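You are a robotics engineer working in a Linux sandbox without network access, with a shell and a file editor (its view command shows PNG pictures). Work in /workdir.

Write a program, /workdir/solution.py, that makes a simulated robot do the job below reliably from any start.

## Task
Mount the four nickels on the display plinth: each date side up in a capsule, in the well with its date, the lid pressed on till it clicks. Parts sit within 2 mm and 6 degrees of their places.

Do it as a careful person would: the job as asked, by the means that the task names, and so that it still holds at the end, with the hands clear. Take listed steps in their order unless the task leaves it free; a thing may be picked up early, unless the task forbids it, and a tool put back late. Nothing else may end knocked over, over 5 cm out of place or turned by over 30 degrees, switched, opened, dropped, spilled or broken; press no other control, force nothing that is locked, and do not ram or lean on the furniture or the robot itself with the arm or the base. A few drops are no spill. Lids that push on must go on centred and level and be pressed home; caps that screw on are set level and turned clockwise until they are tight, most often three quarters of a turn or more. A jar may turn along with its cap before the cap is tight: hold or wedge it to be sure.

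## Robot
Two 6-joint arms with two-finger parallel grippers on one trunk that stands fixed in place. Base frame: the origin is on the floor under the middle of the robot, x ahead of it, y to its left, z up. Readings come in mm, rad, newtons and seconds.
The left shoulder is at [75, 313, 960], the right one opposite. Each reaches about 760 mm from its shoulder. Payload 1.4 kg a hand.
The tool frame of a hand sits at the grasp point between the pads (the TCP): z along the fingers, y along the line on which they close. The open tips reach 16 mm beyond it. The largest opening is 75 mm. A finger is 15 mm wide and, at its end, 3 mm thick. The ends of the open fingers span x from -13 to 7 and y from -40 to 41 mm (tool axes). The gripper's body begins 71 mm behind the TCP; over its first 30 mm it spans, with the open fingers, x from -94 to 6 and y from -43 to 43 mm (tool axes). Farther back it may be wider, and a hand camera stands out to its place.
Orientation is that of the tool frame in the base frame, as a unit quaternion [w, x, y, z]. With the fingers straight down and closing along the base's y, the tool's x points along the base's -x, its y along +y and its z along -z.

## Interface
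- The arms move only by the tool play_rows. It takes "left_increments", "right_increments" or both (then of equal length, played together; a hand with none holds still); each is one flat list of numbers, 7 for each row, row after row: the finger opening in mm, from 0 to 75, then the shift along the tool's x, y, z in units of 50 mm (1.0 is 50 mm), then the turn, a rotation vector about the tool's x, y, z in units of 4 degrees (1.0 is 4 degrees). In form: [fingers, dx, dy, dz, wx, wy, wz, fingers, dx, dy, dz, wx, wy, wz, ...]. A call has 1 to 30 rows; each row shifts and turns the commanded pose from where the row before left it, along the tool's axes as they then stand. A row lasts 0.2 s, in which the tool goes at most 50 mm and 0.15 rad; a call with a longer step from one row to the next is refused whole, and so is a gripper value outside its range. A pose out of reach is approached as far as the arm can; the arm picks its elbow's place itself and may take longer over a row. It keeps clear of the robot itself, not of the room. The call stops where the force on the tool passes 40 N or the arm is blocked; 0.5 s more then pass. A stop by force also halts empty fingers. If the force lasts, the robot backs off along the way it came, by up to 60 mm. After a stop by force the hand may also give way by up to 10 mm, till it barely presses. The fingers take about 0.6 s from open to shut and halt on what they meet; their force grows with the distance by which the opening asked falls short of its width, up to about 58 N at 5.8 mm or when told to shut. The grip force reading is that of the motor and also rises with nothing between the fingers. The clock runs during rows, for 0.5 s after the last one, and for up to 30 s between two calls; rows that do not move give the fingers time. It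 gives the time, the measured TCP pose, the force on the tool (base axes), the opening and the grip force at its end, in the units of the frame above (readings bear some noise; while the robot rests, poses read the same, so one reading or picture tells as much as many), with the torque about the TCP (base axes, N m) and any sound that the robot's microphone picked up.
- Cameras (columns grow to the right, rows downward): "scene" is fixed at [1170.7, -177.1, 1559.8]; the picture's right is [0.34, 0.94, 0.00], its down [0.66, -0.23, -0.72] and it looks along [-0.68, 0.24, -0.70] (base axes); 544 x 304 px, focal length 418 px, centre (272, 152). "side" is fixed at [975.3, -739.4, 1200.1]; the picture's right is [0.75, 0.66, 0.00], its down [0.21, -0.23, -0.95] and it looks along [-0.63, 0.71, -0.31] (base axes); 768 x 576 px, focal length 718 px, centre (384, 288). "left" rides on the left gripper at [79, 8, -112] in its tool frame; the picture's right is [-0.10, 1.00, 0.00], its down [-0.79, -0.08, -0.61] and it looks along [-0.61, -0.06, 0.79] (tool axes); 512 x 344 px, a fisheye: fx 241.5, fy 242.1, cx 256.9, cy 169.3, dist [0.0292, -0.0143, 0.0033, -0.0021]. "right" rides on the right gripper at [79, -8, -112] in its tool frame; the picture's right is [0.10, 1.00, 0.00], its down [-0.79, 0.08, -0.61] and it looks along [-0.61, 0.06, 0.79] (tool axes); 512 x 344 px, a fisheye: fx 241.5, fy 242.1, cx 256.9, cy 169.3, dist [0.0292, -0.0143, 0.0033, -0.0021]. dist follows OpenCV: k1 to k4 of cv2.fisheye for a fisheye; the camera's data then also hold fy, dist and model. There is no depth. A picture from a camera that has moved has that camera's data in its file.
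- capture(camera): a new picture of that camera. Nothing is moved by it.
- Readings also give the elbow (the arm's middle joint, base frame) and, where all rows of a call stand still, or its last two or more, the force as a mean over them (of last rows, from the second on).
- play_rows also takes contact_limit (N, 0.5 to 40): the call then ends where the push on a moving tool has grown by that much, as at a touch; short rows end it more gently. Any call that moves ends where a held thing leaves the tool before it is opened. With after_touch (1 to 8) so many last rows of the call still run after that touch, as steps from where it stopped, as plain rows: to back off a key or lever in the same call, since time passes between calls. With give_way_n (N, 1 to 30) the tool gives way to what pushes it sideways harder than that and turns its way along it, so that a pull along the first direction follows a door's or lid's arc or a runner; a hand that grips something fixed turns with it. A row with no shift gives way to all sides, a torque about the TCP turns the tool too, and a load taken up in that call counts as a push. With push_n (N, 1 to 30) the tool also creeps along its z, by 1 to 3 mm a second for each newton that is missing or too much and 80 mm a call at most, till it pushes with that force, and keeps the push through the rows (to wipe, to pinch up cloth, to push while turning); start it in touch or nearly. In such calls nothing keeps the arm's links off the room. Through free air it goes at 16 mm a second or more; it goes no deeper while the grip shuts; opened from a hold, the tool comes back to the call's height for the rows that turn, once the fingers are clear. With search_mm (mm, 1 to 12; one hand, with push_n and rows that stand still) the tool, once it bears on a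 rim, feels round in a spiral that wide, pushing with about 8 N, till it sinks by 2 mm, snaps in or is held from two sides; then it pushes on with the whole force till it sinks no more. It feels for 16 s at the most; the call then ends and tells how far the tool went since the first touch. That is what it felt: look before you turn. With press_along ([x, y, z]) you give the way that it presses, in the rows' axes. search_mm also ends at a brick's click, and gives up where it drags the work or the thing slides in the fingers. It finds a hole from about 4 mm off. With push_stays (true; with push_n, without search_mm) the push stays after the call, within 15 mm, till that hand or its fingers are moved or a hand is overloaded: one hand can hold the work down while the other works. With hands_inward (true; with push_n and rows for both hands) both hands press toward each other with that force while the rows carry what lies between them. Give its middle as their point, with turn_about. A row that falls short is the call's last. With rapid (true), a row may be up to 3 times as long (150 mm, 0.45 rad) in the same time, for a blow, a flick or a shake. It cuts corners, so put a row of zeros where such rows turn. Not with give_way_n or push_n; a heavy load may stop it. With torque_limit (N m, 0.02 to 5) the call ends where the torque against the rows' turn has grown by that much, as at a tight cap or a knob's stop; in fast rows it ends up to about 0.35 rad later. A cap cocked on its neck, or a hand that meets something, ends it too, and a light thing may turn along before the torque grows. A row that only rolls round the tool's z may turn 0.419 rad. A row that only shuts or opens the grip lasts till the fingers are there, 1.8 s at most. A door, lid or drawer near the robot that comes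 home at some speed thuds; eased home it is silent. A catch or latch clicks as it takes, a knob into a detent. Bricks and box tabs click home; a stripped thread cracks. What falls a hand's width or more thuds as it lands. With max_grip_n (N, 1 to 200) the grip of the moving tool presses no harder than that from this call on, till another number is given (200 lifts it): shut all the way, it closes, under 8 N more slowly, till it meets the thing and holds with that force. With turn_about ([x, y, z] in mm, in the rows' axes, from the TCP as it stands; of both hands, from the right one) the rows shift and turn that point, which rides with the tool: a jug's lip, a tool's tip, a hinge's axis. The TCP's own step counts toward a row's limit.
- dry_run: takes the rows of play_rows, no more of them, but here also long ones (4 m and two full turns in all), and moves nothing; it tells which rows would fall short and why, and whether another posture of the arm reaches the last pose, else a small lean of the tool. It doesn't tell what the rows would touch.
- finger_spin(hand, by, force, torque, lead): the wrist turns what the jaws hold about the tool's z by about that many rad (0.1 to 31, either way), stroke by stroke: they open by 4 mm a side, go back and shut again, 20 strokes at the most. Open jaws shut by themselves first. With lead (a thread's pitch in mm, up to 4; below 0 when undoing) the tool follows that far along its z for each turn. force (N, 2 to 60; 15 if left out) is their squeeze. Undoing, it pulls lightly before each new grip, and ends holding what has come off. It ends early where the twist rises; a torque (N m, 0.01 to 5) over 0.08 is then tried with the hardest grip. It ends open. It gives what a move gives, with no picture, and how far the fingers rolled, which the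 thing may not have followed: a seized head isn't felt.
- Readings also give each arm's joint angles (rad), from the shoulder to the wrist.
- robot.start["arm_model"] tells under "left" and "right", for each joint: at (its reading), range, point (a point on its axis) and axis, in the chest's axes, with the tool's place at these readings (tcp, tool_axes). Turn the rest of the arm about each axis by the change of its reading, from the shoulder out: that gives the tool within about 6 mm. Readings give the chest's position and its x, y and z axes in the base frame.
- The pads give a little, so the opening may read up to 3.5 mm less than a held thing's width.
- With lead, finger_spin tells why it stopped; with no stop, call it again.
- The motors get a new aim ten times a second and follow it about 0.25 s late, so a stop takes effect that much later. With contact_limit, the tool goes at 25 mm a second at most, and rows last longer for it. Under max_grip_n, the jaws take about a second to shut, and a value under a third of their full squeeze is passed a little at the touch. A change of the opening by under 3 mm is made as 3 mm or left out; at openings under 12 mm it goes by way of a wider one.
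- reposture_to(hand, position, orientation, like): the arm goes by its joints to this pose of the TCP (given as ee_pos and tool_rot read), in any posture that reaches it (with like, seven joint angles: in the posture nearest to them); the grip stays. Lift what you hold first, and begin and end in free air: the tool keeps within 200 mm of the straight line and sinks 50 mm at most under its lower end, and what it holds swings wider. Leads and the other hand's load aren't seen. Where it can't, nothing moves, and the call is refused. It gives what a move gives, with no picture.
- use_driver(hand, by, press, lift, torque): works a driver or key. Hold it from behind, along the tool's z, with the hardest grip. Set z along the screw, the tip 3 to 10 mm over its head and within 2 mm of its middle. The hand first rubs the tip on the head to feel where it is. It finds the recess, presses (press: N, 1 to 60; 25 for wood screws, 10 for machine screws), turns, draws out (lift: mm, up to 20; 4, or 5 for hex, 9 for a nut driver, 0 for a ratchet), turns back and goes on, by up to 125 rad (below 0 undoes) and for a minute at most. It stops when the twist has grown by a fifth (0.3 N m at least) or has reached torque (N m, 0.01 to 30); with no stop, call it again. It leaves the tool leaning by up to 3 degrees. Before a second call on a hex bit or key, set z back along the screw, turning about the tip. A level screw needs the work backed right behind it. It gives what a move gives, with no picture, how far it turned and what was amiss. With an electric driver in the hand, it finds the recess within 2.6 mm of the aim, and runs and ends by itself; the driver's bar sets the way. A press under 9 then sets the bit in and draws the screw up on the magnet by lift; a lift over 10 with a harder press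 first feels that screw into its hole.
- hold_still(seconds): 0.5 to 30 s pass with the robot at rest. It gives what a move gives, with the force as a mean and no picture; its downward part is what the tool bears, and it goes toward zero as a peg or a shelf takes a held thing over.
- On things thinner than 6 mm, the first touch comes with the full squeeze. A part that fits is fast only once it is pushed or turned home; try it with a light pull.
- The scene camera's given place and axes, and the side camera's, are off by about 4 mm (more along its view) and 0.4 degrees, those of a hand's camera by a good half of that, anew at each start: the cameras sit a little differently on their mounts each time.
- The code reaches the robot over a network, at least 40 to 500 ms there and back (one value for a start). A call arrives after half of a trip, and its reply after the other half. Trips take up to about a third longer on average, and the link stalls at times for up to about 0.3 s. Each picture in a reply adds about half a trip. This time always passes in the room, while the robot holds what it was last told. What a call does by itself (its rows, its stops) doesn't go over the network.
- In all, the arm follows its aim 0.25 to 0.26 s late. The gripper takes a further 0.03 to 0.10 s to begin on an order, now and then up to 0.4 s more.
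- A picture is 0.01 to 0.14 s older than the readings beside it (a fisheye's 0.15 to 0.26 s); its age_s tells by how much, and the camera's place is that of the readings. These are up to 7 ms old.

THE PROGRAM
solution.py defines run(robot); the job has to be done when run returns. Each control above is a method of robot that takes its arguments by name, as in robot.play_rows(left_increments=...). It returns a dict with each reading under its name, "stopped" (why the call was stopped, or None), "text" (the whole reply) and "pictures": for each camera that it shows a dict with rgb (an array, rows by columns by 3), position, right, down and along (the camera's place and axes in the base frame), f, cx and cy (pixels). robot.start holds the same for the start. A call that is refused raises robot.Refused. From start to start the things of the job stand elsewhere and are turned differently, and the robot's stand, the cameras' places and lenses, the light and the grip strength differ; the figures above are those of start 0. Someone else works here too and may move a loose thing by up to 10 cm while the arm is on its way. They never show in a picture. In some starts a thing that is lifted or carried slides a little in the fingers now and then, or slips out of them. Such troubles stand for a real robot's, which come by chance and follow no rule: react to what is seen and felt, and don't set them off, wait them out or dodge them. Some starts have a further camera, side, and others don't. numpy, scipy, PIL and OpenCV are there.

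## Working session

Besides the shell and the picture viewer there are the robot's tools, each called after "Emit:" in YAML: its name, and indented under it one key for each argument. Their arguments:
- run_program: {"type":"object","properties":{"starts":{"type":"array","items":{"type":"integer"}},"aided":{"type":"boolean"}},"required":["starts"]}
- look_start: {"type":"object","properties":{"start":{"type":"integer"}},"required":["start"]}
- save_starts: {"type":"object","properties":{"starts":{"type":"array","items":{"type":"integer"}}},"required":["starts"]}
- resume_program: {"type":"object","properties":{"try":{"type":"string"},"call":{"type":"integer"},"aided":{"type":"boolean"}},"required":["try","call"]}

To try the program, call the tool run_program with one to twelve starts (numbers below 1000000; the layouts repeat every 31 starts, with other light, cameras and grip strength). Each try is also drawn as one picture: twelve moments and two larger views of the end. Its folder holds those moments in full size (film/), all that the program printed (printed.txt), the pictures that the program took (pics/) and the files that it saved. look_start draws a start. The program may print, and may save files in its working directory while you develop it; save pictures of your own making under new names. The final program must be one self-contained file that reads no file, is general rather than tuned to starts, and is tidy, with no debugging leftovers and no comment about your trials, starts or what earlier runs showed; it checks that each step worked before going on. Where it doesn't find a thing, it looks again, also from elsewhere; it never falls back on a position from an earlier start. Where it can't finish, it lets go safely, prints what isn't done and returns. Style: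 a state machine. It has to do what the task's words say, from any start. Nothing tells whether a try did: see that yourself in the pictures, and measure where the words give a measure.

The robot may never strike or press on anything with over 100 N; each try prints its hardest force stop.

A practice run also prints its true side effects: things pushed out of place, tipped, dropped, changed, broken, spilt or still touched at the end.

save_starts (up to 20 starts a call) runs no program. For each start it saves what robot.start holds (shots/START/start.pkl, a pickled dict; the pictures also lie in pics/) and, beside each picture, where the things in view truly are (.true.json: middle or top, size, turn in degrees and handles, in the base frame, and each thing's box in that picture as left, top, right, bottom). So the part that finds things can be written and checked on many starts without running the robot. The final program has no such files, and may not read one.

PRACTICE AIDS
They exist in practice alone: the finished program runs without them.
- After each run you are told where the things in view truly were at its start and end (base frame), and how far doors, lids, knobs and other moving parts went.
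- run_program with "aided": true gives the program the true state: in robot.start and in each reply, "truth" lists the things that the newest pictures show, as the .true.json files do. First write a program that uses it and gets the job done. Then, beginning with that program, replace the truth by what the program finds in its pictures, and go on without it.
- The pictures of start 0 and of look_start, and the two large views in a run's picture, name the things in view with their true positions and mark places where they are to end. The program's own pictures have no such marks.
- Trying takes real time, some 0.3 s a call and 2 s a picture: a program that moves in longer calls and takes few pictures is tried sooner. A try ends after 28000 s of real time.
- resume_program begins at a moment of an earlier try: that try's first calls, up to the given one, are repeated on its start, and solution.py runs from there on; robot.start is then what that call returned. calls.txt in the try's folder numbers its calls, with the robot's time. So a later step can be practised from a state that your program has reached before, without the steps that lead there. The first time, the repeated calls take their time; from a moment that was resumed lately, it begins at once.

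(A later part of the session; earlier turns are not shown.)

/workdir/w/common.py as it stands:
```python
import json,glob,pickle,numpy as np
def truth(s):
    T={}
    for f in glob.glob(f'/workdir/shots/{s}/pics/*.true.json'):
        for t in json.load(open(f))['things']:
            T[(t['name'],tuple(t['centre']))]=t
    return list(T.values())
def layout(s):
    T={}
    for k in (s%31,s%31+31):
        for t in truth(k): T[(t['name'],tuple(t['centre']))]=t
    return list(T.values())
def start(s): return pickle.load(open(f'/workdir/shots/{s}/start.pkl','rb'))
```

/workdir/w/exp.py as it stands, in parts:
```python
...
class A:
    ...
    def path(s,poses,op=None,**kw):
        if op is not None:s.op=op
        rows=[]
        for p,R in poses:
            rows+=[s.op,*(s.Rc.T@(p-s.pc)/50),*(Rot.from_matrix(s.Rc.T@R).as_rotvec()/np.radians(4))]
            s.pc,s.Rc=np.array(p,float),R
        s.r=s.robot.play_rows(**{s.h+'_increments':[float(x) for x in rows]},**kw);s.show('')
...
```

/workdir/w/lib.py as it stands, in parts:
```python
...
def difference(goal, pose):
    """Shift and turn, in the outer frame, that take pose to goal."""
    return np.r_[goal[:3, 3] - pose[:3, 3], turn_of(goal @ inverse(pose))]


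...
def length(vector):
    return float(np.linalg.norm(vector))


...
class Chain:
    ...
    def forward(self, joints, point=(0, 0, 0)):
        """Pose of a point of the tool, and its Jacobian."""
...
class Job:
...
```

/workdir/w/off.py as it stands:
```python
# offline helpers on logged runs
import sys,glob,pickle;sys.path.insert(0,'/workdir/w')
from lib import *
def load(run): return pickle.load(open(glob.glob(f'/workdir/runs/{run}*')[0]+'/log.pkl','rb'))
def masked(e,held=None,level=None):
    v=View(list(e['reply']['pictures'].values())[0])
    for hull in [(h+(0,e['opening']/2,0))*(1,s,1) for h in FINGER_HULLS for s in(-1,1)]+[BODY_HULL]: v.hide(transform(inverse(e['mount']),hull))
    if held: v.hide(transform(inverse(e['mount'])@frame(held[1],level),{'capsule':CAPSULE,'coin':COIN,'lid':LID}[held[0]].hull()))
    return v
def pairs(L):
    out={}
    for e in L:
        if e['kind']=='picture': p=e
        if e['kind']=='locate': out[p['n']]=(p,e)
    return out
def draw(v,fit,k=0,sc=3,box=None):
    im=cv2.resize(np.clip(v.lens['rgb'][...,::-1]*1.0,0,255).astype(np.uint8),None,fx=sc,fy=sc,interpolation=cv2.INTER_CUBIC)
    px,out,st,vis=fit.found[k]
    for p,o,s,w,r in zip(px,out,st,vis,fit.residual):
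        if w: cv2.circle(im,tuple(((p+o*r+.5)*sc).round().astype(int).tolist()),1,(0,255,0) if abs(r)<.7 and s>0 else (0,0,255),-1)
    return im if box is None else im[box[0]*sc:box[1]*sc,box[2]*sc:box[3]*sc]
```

View /workdir/w/m.png

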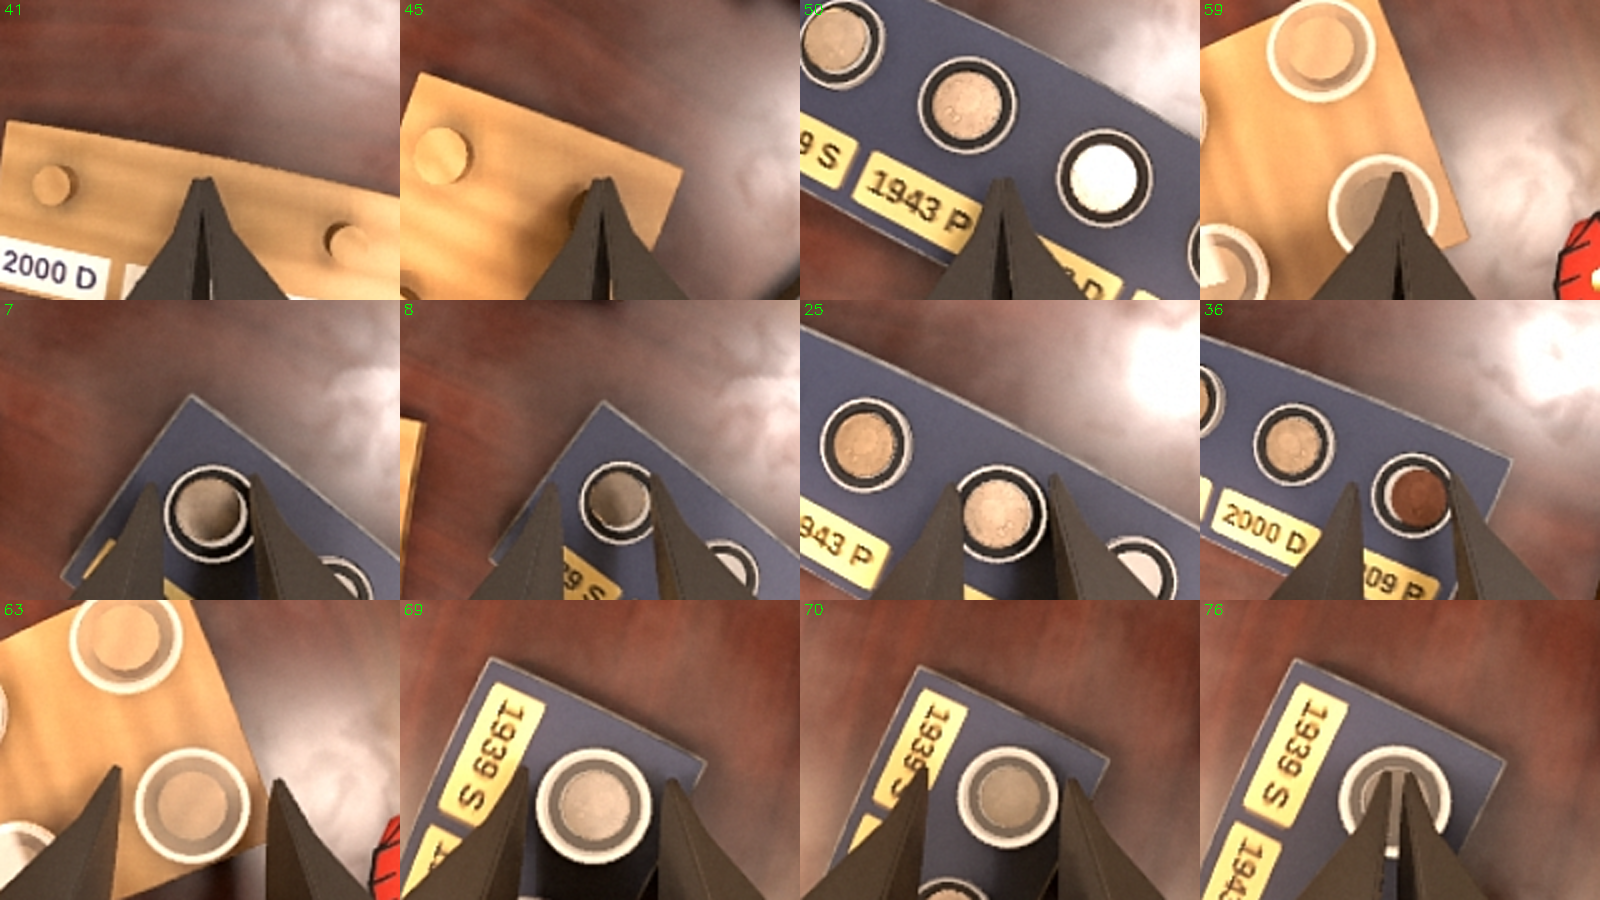

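```bash
cd /workdir; grep "play" runs/017*/out.txt | tail -6 | cut -c1-200; python - <<'E'
import sys;sys.path.insert(0,'w')
from off import *
from common import start
J=Job(type('R',(),{'start':start(22)}));a=J.arms[1]
L=[e for e in load('017') if e['kind']=='play'][-5:]
for e in L:
    d=difference(a.chain.forward(e['aim'])[0],a.chain.forward(e['q'])[0]);print(d[:3],length(d[:3]),length(d[3:]))
E
grep -l "blocked" runs/*/out.txt runs/*/printed.txt; cat w/exp.py | head -40
```

```text
  play r 686.8 tip [503.85  74.45 782.75] lag [ 0.8 45.1 53.1 11.3 81.   2.3] F [-3.4, -1.8, 7.5] op 3.5 0.0 
  play r 689.5 tip [502.51  75.18 782.64] lag [ -1.   92.5  25.2  60.4 129.5   0.1] F [0.9, -0.1, 12.9] op 3.5 0.1 
  play r 692.2 tip [502.31  74.2  781.44] lag [  0.4 108.6  59.8  62.  176.    2.3] F [-2.1, -0.9, 16.1] op 3.5 0.0  heard: snap
  play r 695.4 tip [503.59  80.53 786.86] lag [  1.8 128.3  88.8  93.4 263.7   2.9] F [7.5, 3.3, 1.6] op 3.8 0.2 stopped in row 6 (right hand): the arm was blocked (hand on something outside); the com
    arm.play(arm.ramp([arm.exert(goal, -force * UP)], 6) + [arm.exert(goal, -force * UP)])
  File "/workdir/w/lib.py", line 440, in play
[ -7.24  -8.85 -24.17] 26.738482662173205 0.06266533870195487
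[-15.7  -20.5  -47.48] 54.04461636172838 0.13699749523281754
[-24.04 -33.95 -69.74] 81.20724084697859 0.22006256527030563
[-34.43 -46.57 -89.71] 106.78382149553167 0.2903485029027935
[ -47.39  -66.76 -114.32] 140.61218337693253 0.40760114893284116
runs/017_start22/out.txt
runs/017_start22/printed.txt
import sys,time,pickle
sys.path.insert(0,'/workdir/w')
from kin import *
np.set_printoptions(precision=2,suppress=True,linewidth=200)
def tool(yaw,tilt):
    return Rot.from_euler('z',yaw,degrees=True).as_matrix()@Rot.from_euler('y',-tilt,degrees=True).as_matrix()@np.diag([-1.,1,-1])
class A:
    def __init__(s,robot,h,log):
        s.robot=robot;s.h=h;s.r=robot.start;s.K=Kin(robot.start['arm_model'][h]);s.pc,s.Rc=pose(s.r,h);s.op=75;s.log=log
        s.qc=s.q()
    def q(s): return np.array(s.r[s.h+'_joint angles'])[J]
    def qfine(s):
        p,R=pose(s.r,s.h);q=s.q();a,B,Jc=s.K.fk(q,True)
        M=np.vstack([Jc[:3]/0.06,np.eye(6)/0.0003,Jc[3:]/0.0006]);e=np.r_[(p-a)/0.06,np.zeros(6),Rot.from_matrix(R@B.T).as_rotvec()/0.0006]
        return q+np.linalg.lstsq(M,e,rcond=None)[0]
    def rep(s,p,R):
        x=Rot.from_matrix(R).as_quat()
        s.r=s.robot.reposture_to(hand=s.h,position=[float(v) for v in p],orientation=[float(x[3]),*map(float,x[:3])])
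        s.pc,s.Rc=np.array(p,float),R;s.show('rep')
    def path(s,poses,op=None,**kw):
        if op is not None:s.op=op
        rows=[]
        for p,R in poses:
            rows+=[s.op,*(s.Rc.T@(p-s.pc)/50),*(Rot.from_matrix(s.Rc.T@R).as_rotvec()/np.radians(4))]
            s.pc,s.Rc=np.array(p,float),R
        s.r=s.robot.play_rows(**{s.h+'_increments':[float(x) for x in rows]},**kw);s.show('')
    def go(s,p,R=None,op=None,n=None,still=0,**kw):
        p=np.array(p,float);R=s.Rc if R is None else R
        rv=Rot.from_matrix(s.Rc.T@R).as_rotvec()
        n=n or int(max(1,np.ceil(np.linalg.norm(p-s.pc)/30),np.ceil(np.linalg.norm(rv)/0.12)))
        s.path([(s.pc+(p-s.pc)*i/n,s.Rc@Rot.from_rotvec(rv*i/n).as_matrix()) for i in range(1,n+1)]+[(p,R)]*still,op,**kw)
    def goq(s,q,**kw): s.go(*s.K.fk(q),**kw)
    def show(s,tag):
        r=s.r;m,Rm=pose(r,s.h);s.qc=s.K.ik(s.pc,s.Rc,s.q())
        ex=[l for l in r['text'].split('\n') if not l.startswith(('left_','right_','chest','time_s')) and 'joints allow' not in l]
        print(tag,'t',r['time_s'],'cmd',s.pc,'err',m-s.pc,'dq',1000*(s.qfine()-s.qc),'F',r[s.h+'_contact_force'],'op',r[s.h+'_opening'],r[s.h+'_finger_force'],r['stopped'] or '',*ex)
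        s.log.append(dict(kind='move',h=s.h,r=r,pc=s.pc,Rc=s.Rc,qc=s.qc,q=s.qfine(),tag=tag))
    def hold(s,t):
        s.r=s.robot.hold_still(seconds=t);s.show('hold')
    def cap(s,c=None):
```

```bash
cd /workdir; ls; ls src w runs; wc -l src/*.py; cat src/a_geom.py src/b_vision.py
```

```text
pics
runs
shots
solution.py
src
start0
w
runs:
003_start1
004_start1
005_start1
006_start1
007_start1
008_start1
009_start1
010_start1
011_start1
012_start1
012_start22
013_start1
013_start22
014_start22
015_start22
016_start1
016_start22
017_start22

src:
a_geom.py
b_vision.py
c_things.py
d_chain.py
e_arm.py
f_world.py
g_job.py
y_dev.py

w:
__pycache__
a.png
ba.py
build.sh
cal.pkl
cal.py
cal2.py
cal3.py
cal4.py
common.py
exp.py
feas.py
fing.py
head.py
kin.py
l0.png
l1.png
lay.py
lays.pkl
lays.py
lib.py
m.png
m1.py
m2.py
m3.py
mask.py
o.sh
off.py
plot.py
reach.py
sh.py
short.py
t1.py
t2.py
t3.py
t4.py
t5.py
t6.py
t7.py
t8.py
t9.py
v0.py
v1.py
   46 src/a_geom.py
  162 src/b_vision.py
   65 src/c_things.py
   52 src/d_chain.py
  197 src/e_arm.py
   52 src/f_world.py
  137 src/g_job.py
   71 src/y_dev.py
  782 total
"""Mount four nickels on the display plinth: capsule, coin and lid for each dated well."""
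import cv2
import numpy as np
from scipy import fft
from scipy.spatial.transform import Rotation

# ------------------------------------------------------------------ geometry (mm, rad)

UP = np.array([0.0, 0.0, 1.0])


def frame(position=(0, 0, 0), turn=(0, 0, 0)):
    """A 4x4 pose from a position and a rotation vector or matrix."""
    pose = np.eye(4)
    pose[:3, :3] = turn if np.ndim(turn) == 2 else Rotation.from_rotvec(turn).as_matrix()
    pose[:3, 3] = position
    return pose


def inverse(pose):
    return frame(-pose[:3, 3] @ pose[:3, :3], pose[:3, :3].T)


def transform(pose, points):
    return np.asarray(points, float) @ pose[:3, :3].T + pose[:3, 3]


def turn_of(pose):
    return Rotation.from_matrix(pose[:3, :3]).as_rotvec()


def difference(goal, pose):
    """Shift and turn, in the outer frame, that take pose to goal."""
    return np.r_[goal[:3, 3] - pose[:3, 3], turn_of(goal @ inverse(pose))]


def heading(vector):
    return np.arctan2(vector[1], vector[0])


def wrap(angle):
    return (angle + np.pi) % (2 * np.pi) - np.pi


def length(vector):
    return float(np.linalg.norm(vector))


# ------------------------------------------------------------------ vision
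# An edge model is an array with one row for each point of an outline: place (3), tangent (3, counter-
# clockwise from above), colour weights (3, higher inside; all zero: any step), side (+1: seen only where the outline faces
# the camera, -1: only where it faces away) and group (outlines that share one blur allowance).

GROUPS = 5


def outline(points, tangents, contrast, group, side=0):
    return np.c_[points, tangents, np.tile([*contrast, side, group], (len(points), 1))]


def polyline(corners, contrast, group, spacing=2.5, inset=1.5):
    parts = []
    for start, end in zip(np.array(corners[:-1], float), np.array(corners[1:], float)):
        span = length(end - start)
        along = np.linspace(inset, span - inset, max(2, int(span / spacing)))
        tangent = (end - start) / span
        parts.append(outline(start + along[:, None] * tangent, np.tile(tangent, (len(along), 1)), contrast, group))
    return np.vstack(parts)


def rectangle(centre, width, depth, contrast, group):
    signs = [(1, 1), (-1, 1), (-1, -1), (1, -1), (1, 1)]
    return polyline([np.add(centre, (a * width / 2, b * depth / 2, 0)) for a, b in signs], contrast, group)


def circle(centre, radius, contrast, group, side=0, count=48):
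    angle = np.arange(count) * 2 * np.pi / count
    outward = np.c_[np.cos(angle), np.sin(angle), np.zeros(count)]
    return outline(centre + radius * outward, np.cross(UP, outward), contrast, group, side)


class View:
    """A picture with its lens, its given pose and a mask of the pixels that show nothing of use."""

    def __init__(self, picture):
        self.lens = picture
        self.pose = frame(picture["position"], Rotation.from_matrix(
            np.array([picture["right"], picture["down"], picture["along"]]).T).as_matrix())
        self.rgb = cv2.GaussianBlur(picture["rgb"].astype(np.float32), (0, 0), 0.7)
        self.hidden = cv2.dilate((cv2.blur(self.rgb.max(2), (5, 5)) < 4).astype(np.uint8), np.ones((9, 9)))

    def project(self, points):
        """Pixels of points given in the camera's frame."""
        lens = self.lens
        if "dist" in lens:
            radius = np.hypot(points[..., 0], points[..., 1]) + 1e-9
            angle = np.minimum(np.arctan2(radius, points[..., 2]), 1.4)
            scale = angle * np.polyval([*lens["dist"][::-1], 1], angle ** 2) / radius
        else:
            scale = 1 / np.maximum(points[..., 2], 1.0)
        focal = np.array([lens["f"], lens.get("fy", lens["f"])])
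        return points[..., :2] * scale[..., None] * focal + [lens["cx"] - 0.5, lens["cy"] - 0.5]

    def sample(self, pixels):
        return cv2.remap(self.rgb, pixels.astype(np.float32), None, cv2.INTER_LINEAR, borderMode=cv2.BORDER_REPLICATE)

    def shows(self, pixels):
        rows, columns = self.hidden.shape
        inside = (pixels > 3).all(-1) & (pixels < [columns - 4, rows - 4]).all(-1)
        index = np.where(inside[..., None], pixels, 0).round().astype(int)
        return inside & (self.hidden[index[..., 1], index[..., 0]] == 0)

    def hide(self, points, margin=3):
        """Masks the hull of points given in the camera's frame."""
        hull = cv2.convexHull(self.project(points).round().astype(np.int32))
        cv2.fillConvexPoly(self.hidden, hull, 1)
        cv2.polylines(self.hidden, [hull], True, 1, 2 * margin)

    def find_edges(self, model, to_camera, reach):
        """Looks across each model edge, up to reach pixels away, for the step in colour that it makes."""
        place, tangent, contrast = model[:, :3], model[:, 3:6], model[:, 6:9]
        pixels = self.project(transform(to_camera, place))
        along = self.project(transform(to_camera, place + 0.1 * tangent)) - pixels
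        outward = along[:, ::-1] * [-1, 1] / (np.linalg.norm(along, axis=1)[:, None] + 1e-9)
        facing = ((inverse(to_camera)[:3, 3] - place) * np.cross(tangent, UP)).sum(1)
        visible = self.shows(pixels) & (facing * model[:, 9] >= 0)
        offsets = np.arange(-reach - 1, reach + 1.01, 0.5)
        profile = self.sample(pixels[:, None] + offsets[:, None] * outward[:, None])
        step = profile[:, :-2] - profile[:, 2:]
        step = np.where(contrast.any(1)[:, None], (step * contrast[:, None]).sum(2), np.sqrt((step ** 2).mean(2)))
        before, middle, after, offsets = step[:, :-2], step[:, 1:-1], step[:, 2:], offsets[2:-2]
        merit = np.where((middle >= before) & (middle > after), middle, 0) * np.exp(-0.5 * (offsets / reach) ** 2)
        best = np.arange(len(model)), merit.argmax(1)
        bend = np.minimum(before[best] - 2 * middle[best] + after[best], -1e-6)
        offset = offsets[best[1]] + np.clip(0.25 * (before[best] - after[best]) / bend, -0.5, 0.5)
        strength = np.where(visible & (merit[best] > 2.5), np.minimum(middle[best] / 15, 1), 0)
        return pixels + offset[:, None] * outward, outward, strength, visible


class Fit:
    """The rigid motion of a model that lays its edges best on one or more pictures.

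    shots holds (view, model, model-to-camera pose); spread is how far the model may be off (three shifts,
    three turns about pivot); reaches are the widths in pixels of the successive edge searches.
    """

    def __init__(self, shots, spread, reaches, pivot=(0, 0, 0)):
        self.pivot, self.spread = np.array(pivot, float), np.array(spread, float)
        state = np.zeros(6 + GROUPS)
        for reach in reaches:
            found = [view.find_edges(model, pose @ self.motion_of(state), reach) for view, model, pose in shots]
            strength, visible = (np.concatenate([edges[k] for edges in found]) for k in (2, 3))
            prior = 1 / np.r_[self.spread, np.full(GROUPS, 0.4 / reach)] ** 2
            misses = self.misses(shots, found, state)
            slope = np.array([self.misses(shots, found, state + 1e-4 * unit) - misses
                              for unit in np.eye(len(state))]).T / 1e-4
            for _ in range(5):
                weight = strength / (1 + (misses / max(0.35, 0.2 * reach)) ** 2)
                change = -np.linalg.solve(slope.T @ (slope * weight[:, None]) + np.diag(prior),
                                          slope.T @ (weight * misses) + prior * state)
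                state, misses = state + change, misses + slope @ change
        self.state, self.motion = state, self.motion_of(state)
        self.agreeing = (np.abs(misses) < 0.7) & (strength > 0)
        self.count = int(self.agreeing.sum())
        self.share = self.count / max(1, visible.sum())
        self.found, self.residual = found, misses  # DEV

    def motion_of(self, state):
        return frame(self.pivot + state[:3], state[3:6]) @ frame(-self.pivot)

    def misses(self, shots, found, state):
        motion = self.motion_of(state)
        return np.concatenate([
            ((view.project(transform(pose @ motion, model[:, :3])) - edges[0]) * edges[1]).sum(1)
            + state[6 + model[:, 10].astype(int)] for (view, model, pose), edges in zip(shots, found)])


def search(view, camera, model, centre, span, yaws, cell):
    """The score and the best level pose of a model within span of centre; an edge that fails to show counts against."""
    size = fft.next_fast_len(int(2 * (span + np.abs(model[:, :2]).max() + 20) / cell))
    axis = (np.arange(2 * size) - size) * cell / 2
    x, y = np.meshgrid(axis, axis, indexing="ij")
    layers = []
    for group in np.unique(model[:, 10]):
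        edges = model[model[:, 10] == group]
        ground = np.stack([x, y, np.full_like(x, edges[:, 2].mean())], -1) + centre
        pixels = view.project(transform(inverse(camera), ground))
        shade = cv2.GaussianBlur(view.sample(pixels) @ edges[0, 6:9].astype(np.float32), (0, 0), 1.6)[::2, ::2]
        fall_x, fall_y = np.gradient(-shade)
        shown = view.shows(pixels[::2, ::2])
        fall = (fall_x + 1j * fall_y) * shown
        layers.append((fft.fft2((fall / (np.abs(fall) + 6)).astype(np.complex64)), edges, 1))
    layers.append((fft.fft2(shown.astype(np.complex64)), model, 0))
    allowed = np.hypot(x, y)[::2, ::2] <= span
    best = (-np.inf, None)
    for yaw in yaws:
        total = 0
        for spectrum, edges, directed in layers:
            place = (edges[:, 0] + 1j * edges[:, 1]) * np.exp(1j * yaw) / cell
            kernel = np.zeros((size, size), np.complex64)
            np.add.at(kernel, (place.real.round().astype(int), place.imag.round().astype(int)),
                      (edges[:, 4] - 1j * edges[:, 3]) * np.exp(1j * yaw) if directed else -0.2)
            total = total + spectrum * np.conj(fft.fft2(kernel))
        score = np.where(allowed, fft.ifft2(total).real, -len(model)) / len(model)
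        i, j = np.unravel_index(score.argmax(), score.shape)
        if score[i, j] > best[0]:
            best = (float(score[i, j]), frame(np.add(centre, (axis[2 * i], axis[2 * j], 0)), yaw * UP))
    return best
```

```bash
cd /workdir; cat src/c_things.py src/d_chain.py src/e_arm.py
```

```text
# ------------------------------------------------------------------ the things of the job
# A board's frame lies under its middle on the table, x along its length. A part's place is the middle of its underside.

TABLE_HEIGHT = 760.0
RED, BLUE, YELLOW, BLUISH = (1, 0, 0), (0, 0, 1), (0.7, 0.7, -1.4), (-1, -0.3, 1.3)
LIGHT, DARK, ANY = (0.33, 0.34, 0.33), (-0.33, -0.34, -0.33), (0, 0, 0)
ROW = (-75, -25, 25, 75)
SQUARE = ((-28, -30), (-28, 30), (28, -30), (28, 30))
PLINTH_TOP, WELL_RADIUS, WELL_DEPTH, BOARD_TOP, PEDESTAL_TOP = 18.0, 15.9, 2.1, 7.0, 19.0


class Kind:
    """Sizes of a part, and the heights of its underside at which it waits, is let go and ends."""

    def __init__(self, name, radius, height, grip, waits, released, ends, rings):
        self.name, self.radius, self.height, self.grip = name, radius, height, grip
        self.waits, self.released, self.ends = waits, released, ends
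        self.edges = np.vstack([circle((0, 0, z), r, contrast, 2 + k) for k, (r, z, contrast) in enumerate(rings)])

    def __reduce__(self):  # DEV
        return self.name.upper()  # DEV

    def hull(self, margin=0.5):
        return np.vstack([circle((0, 0, z), self.radius + margin, ANY, 0, count=16)[:, :3] for z in (0, self.height)])


CAPSULE = Kind("capsule", 15.5, 6, 1.8, 17.0, 17.8, 15.5, [(10.9, 5.5, LIGHT), (14.6, 5.7, DARK)])
COIN = Kind("coin", 10.6, 2, -2.0, 19.0, 22.5, 18.0, [(10.6, 2, ANY)])
LID = Kind("lid", 17.3, 4, -0.7, 19.0, 22.3, 18.5, [(17.3, 3, LIGHT), (15.6, 3, DARK)])


class Part:
    def __init__(self, kind, board, place):
        self.kind, self.board, self.place = kind, board, np.array(place, float)

    def position(self):
        return transform(self.board.pose, self.place)


class Board:
    def __init__(self, name):
        self.name, self.pose, self.parts = name, None, []
        self.size = {"plinth": (210, 80), "coin": (200, 62)}.get(name, (100, 110))
        for kind, seats in ((COIN, [(x, 12) for x in ROW]), (CAPSULE, SQUARE), (LID, SQUARE)):
            if kind.name == name:
                self.parts = [Part(kind, self, (*seat, kind.waits)) for seat in seats]

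    def edges(self):
        """What shows of the board, with the parts that it now carries."""
        if self.name == "plinth":
            edges = [rectangle((x, -24, PLINTH_TOP), 44, 18, RED, 0) for x in ROW]
            top = rectangle((0, 0, PLINTH_TOP), 206.3, 76.2, BLUISH, 3)[::2]
            edges.append(top[top[:, 1] > -37])
            for x in ROW:
                if all(length(part.place[:2] - (x, 12)) > 25 for part in self.parts):
                    edges.append(circle((x, 12, PLINTH_TOP), WELL_RADIUS, RED, 1, 1))
                    edges.append(circle((x, 12, PLINTH_TOP - WELL_DEPTH), WELL_RADIUS, RED, 2, -1))
            return np.vstack(edges)
        rim = rectangle((0, 0, BOARD_TOP), *self.size, YELLOW, 0)
        if self.name == "coin":
            return np.vstack([rectangle((x, -20, BOARD_TOP), 44, 18, BLUE, 1) for x in ROW] + [rim[rim[:, 1] > -7]])
        rings = [part.kind.edges[::2] + np.r_[part.place, np.zeros(8)] for part in self.parts if part.kind.name == self.name]
        return np.vstack([rim] + rings)


# ------------------------------------------------------------------ kinematics

JOINTS = [0, 1, 3, 4, 5, 6]     # of the seven readings: base, shoulder, elbow, wrist pitch, wrist yaw, roll
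STRAIGHTEST_ELBOW = 0.4


def tool_turn(yaw, tilt):
    """Tool axes with the closing line level; a positive tilt leans the fingers toward yaw, away from the camera."""
    return Rotation.from_euler("ZY", [yaw, -tilt]).as_matrix() @ np.diag([-1.0, 1.0, -1.0])


class Chain:
    def __init__(self, model, chest):
        self.zero = np.array(model["at"])[JOINTS]
        self.limits = np.array(model["range"])[JOINTS]
        self.points = transform(chest, model["point"])[JOINTS]
        axes = np.array(model["axis"])[JOINTS] @ chest[:3, :3].T
        self.axes = axes / np.linalg.norm(axes, axis=1)[:, None]
        self.tool = chest @ frame(model["tcp"], Rotation.from_matrix(np.array(model["tool_axes"]).T).as_matrix())

    def forward(self, joints, point=(0, 0, 0)):
        """Pose of a point of the tool, and its Jacobian."""
        link, axes, points = np.eye(4), [], []
        turns = Rotation.from_rotvec(self.axes * (joints - self.zero)[:, None]).as_matrix()
        for axis, origin, turn in zip(self.axes, self.points, turns):
            axes.append(link[:3, :3] @ axis)
            points.append(transform(link, origin))
            link = link @ frame(origin - turn @ origin, turn)
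        pose = link @ self.tool @ frame(point)
        return pose, np.vstack([np.cross(axes, pose[:3, 3] - points).T, np.transpose(axes)])

    def allows(self, joints, margin):
        return bool(np.all((joints > self.limits[:, 0] + margin) & (joints < self.limits[:, 1] - margin)))

    def solve(self, goal, joints, point=(0, 0, 0), roll=None):
        """Joints for a pose of a point of the tool, or None. With roll, that joint is set and the yaw left free."""
        joints, scale = np.array(joints, float), np.array([1, 1, 1, 300, 300, 300])
        for _ in range(40):
            pose, jacobian = self.forward(joints, point)
            error = difference(goal, pose)
            if roll is not None:
                error[3:] = np.cross(pose[:3, :3] @ goal[2, :3], UP)
                error[5], jacobian[5] = roll - joints[5], np.eye(6)[5]
            error, jacobian = error * scale, jacobian * scale[:, None]
            if np.abs(error).max() < 0.002:
                return joints
            step = np.linalg.solve(jacobian.T @ jacobian + np.eye(6), jacobian.T @ error)
            joints = joints + step * min(1, 0.3 / np.abs(step).max())
            joints[2] = max(joints[2], STRAIGHTEST_ELBOW)
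        return None


# ------------------------------------------------------------------ one arm

FRICTION = np.array([4.5, 14.0, 7.5, 10.5, 9.5, 10.0]) * 1e-3     # how far a joint trails its aim
DETOUR = np.array([5.0, 2.0, 6.0, 6.0, 10.0, 10.0]) * 1e-3
STIFFNESS = np.array([80.0, 80.0, 80.0, 10.0, 10.0, 10.0]) * 1e3  # N mm per rad
FINGER_BACK = np.array([(6.2, 0.5, 13.7), (6.2, 2.3, 13.7), (6.9, 7.1, -14.2), (6.1, 21.7, -47.3)])
FINGER_PAD = np.array([(-33.4, 0, -27.3), (-20.1, 0, -2.3), (-8.3, 0, 11.7)])
FINGER_HULLS = [np.vstack([FINGER_BACK[:3], FINGER_PAD[1:]]),
                np.vstack([FINGER_BACK[2:], FINGER_PAD[:2], [(6, 24, -56), (4, 22, -72), (-45, 0, -72)]])]
BODY_HULL = [(x, y, z) for x, z in ((2, -72), (-12, -58), (2, -100), (-5, -135)) for y in (-41, 41)]


class Trouble(Exception):
    """A step did not work out."""


class Stance:
    """A way to hold the tool. Its tip is the corner of the fingers' ends that then lies lowest."""

    def __init__(self, tilt_degrees, roll):
        self.tilt, self.roll = np.radians(tilt_degrees), roll
        self.tip = np.array([np.clip(tilt_degrees, -7.0, 6.3), 0, 15.3])
        self.level = tool_turn(0, self.tilt).T

    def __reduce__(self):  # DEV
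        return [k for k, v in globals().items() if v is self][0]  # DEV


UPRIGHT = Stance(0, 0.0)
OVERHEAD = Stance(-30, 1.9)     # the camera looks straight down on the fingertips
OUTWARD = Stance(36, 0.0)       # reaches farther, with a flatter view


def finger_edges(opening):
    parts = []
    for side in (-1, 1):
        for corners in (FINGER_BACK, FINGER_PAD):
            parts.append(polyline(((corners + (0, opening / 2, 0)) * (1, side, 1))[::-side], (-1, 0, 0), 0, 1.5, 0.4))
    return np.vstack(parts)


class Arm:
    """Joint-level control. The true joints are taken to be the read ones plus a bias that the camera measures."""

    def __init__(self, robot, hand):
        self.robot, self.hand, self.reading = robot, hand, robot.start
        self.side = 1 if hand == "left" else -1
        chest = frame(self.reading["chest position"], np.transpose(self.reading["chest axes"]))
        self.chain = Chain(robot.start["arm_model"][hand], chest)
        self.base = self.chain.points[0]
        self.bias, self.trim = np.zeros(6), np.zeros(3)
        self.held, self.held_at = None, None
        self.use(UPRIGHT)
        self.opening = 75.0
        self.aim, self.command = self.joints(), self.read_pose()
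        self.mount = inverse(self.read_pose()) @ View(self.reading["pictures"][hand]).pose

    def read(self, name):
        return self.reading[f"{self.hand}_{name}"]

    def read_pose(self):
        w, *xyz = self.read("tool_rot")
        return frame(self.read("ee_pos"), Rotation.from_quat([*xyz, w]).as_matrix())

    def joints(self):
        """The read joints, sharpened by the tool position, which is read more finely."""
        joints = np.array(self.read("joint angles"))[JOINTS]
        pose, jacobian = self.chain.forward(joints)
        miss = self.read_pose()[:3, 3] - pose[:3, 3]
        return joints + np.linalg.lstsq(np.vstack([jacobian[:3], 200 * np.eye(6)]), np.r_[miss, np.zeros(6)])[0]

    def now(self):
        return self.joints() + self.bias

    def use(self, stance):
        self.stance, self.tip = stance, stance.tip

    def pose(self, point=None):
        return self.chain.forward(self.now(), self.tip if point is None else point)[0]

    def solve(self, position, stance, point=None):
        """True joints that put the tip, or another point of the tool, at position; None where out of reach."""
        roll = -self.side * stance.roll
        guess = [-heading(position - self.base), 0.8, 1.2, 1.0, np.pi / 2, roll]
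        goal = frame(position, tool_turn(0, stance.tilt))
        joints = self.chain.solve(goal, guess, stance.tip if point is None else point, roll)
        return joints if joints is not None and self.chain.allows(joints - self.bias, 0.04) else None

    def reaches(self, position, stance):
        """Whether the arm can work at position with room to spare."""
        away = (position - self.base) * (1, 1, 0)
        return all(self.solve(position + 8 * away / length(away) + rise * UP, stance) is not None for rise in (0, 35))

    def joints_for(self, position, point=None):
        joints = self.solve(position, self.stance, point)
        if joints is None:
            raise Trouble(f"the {self.hand} arm does not reach {position.round()}")
        return joints

    def play(self, aims, **options):
        """One row for each set of joint aims. Rows are rounded as the robot rounds them, so that no error adds up."""
        for first in range(0, len(aims), 30):
            rows = []
            for self.aim in aims[first:first + 30]:
                step = inverse(self.command) @ self.chain.forward(self.aim)[0]
                shift, turn = step[:3, 3].round(1), np.degrees(turn_of(step)).round(2)
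                self.command = self.command @ frame(shift, np.radians(turn))
                rows += [self.opening, *shift / 50, *turn / 4]
            self.reading = self.robot.play_rows(**{f"{self.hand}_increments": [float(v) for v in rows]}, **options)
            trace("play", self)  # DEV
            if self.reading["stopped"]:
                self.aim, self.command = self.joints(), self.read_pose()
                raise Trouble(self.reading["stopped"])

    def reposture(self, joints):
        pose = self.chain.forward(joints)[0]
        *xyz, w = Rotation.from_matrix(pose[:3, :3]).as_quat().tolist()
        self.reading = self.robot.reposture_to(hand=self.hand, position=pose[:3, 3].tolist(), orientation=[w, *xyz],
                                               like=np.insert(joints, 2, 0).tolist())
        self.aim, self.command = np.array(joints), pose
        trace("reposture", self)  # DEV

    def ramp(self, aims, pace):
        """Rows from the present aim through the given ones, at most pace mm each."""
        rows, last = [], self.aim
        for aim in aims:
            gap = difference(self.chain.forward(aim)[0], self.chain.forward(last)[0])
            count = int(max(length(gap[:3]) / pace, length(gap[3:]) / 0.11, np.abs(aim - last).max() / 0.15)) + 1
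            rows += list(np.linspace(last, aim, count + 1)[1:])
            last = aim
        return rows

    def move(self, *stops, pace=30, **options):
        """Goes through true joint positions, to within some millimetres."""
        self.play(self.ramp([joints - self.bias for joints in stops], pace), **options)

    def travel(self, position, height):
        """Rises to height, swings round the arm's base to above position and stays at that height."""
        start = self.pose()[:3, 3] - self.base
        end = position - self.base
        stops = []
        for share in np.linspace(0, 1, int(length((end - start)[:2]) / 60) + 2):
            radius = (1 - share) * length(start[:2]) + share * length(end[:2])
            angle = heading(start) + share * wrap(heading(end) - heading(start))
            stops.append(self.joints_for((self.base + radius * np.array([np.cos(angle), np.sin(angle), 0])) * (1, 1, 0)
                                         + height * UP))
        self.move(*stops, pace=25)

    def rise(self, distance):
        self.move(self.joints_for(self.pose()[:3, 3] + distance * UP), pace=12)

    def settle(self, position, point=None):
        """Comes straight down onto a place, after a small detour that makes every joint arrive from the same side.

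        The last row takes back the lead over the friction, under which the arm would creep on.
        """
        way = np.array([1, -1, -1, 1, self.side, self.side])
        above, goal = (self.joints_for(position + self.trim + rise * UP, point) - self.bias - way * FRICTION for rise in (5, 0))
        detour = above + way * (2 * FRICTION + DETOUR)
        self.play(self.ramp([detour], 12) + [*np.linspace(detour, above, 4), *np.linspace(above, goal, 5)[1:],
                                             goal, goal, goal + way * FRICTION])

    def exert(self, joints, force, torque=(0, 0, 0)):
        """The aim that holds the arm at true joints while its tip exerts a force and a torque."""
        load = self.chain.forward(joints, self.tip)[1].T @ np.r_[force, torque] / STIFFNESS
        return joints - self.bias + load + FRICTION * np.clip(load / FRICTION, -1, 1)

    def grip(self, opening, **options):
        self.opening = float(opening)
        self.play([self.aim], **options)

    def view(self):
        """A new picture from the hand's camera, with the gripper masked."""
        view = self.bare_view()
        fingers = [(hull + (0, self.read("opening") / 2, 0)) * (1, side, 1) for hull in FINGER_HULLS for side in (-1, 1)]
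        for hull in fingers + [BODY_HULL]:
            view.hide(transform(inverse(self.mount), hull))
        return view

    def bare_view(self):
        reply = self.robot.capture(camera=self.hand)
        trace("picture", self, reply)  # DEV
        return View(reply["pictures"][self.hand])

    def calibrate(self):
        """Finds where the camera sits, from the outline of the fingers at three openings."""
        shots = []
        for opening in (20, 45, 75):
            self.opening = opening
            self.play([self.aim] * 3)
            shots.append((self.bare_view(), finger_edges(self.read("opening")), inverse(self.mount)))
        fit = Fit(shots, [4, 4, 4, 1e-4, 1e-4, 1e-4], (12, 9, 6, 4, 3, 2, 2))
        self.mount = inverse(fit.motion) @ self.mount
        trace("calibrate", self, fit)  # DEV
        return fit.share > 0.5
```

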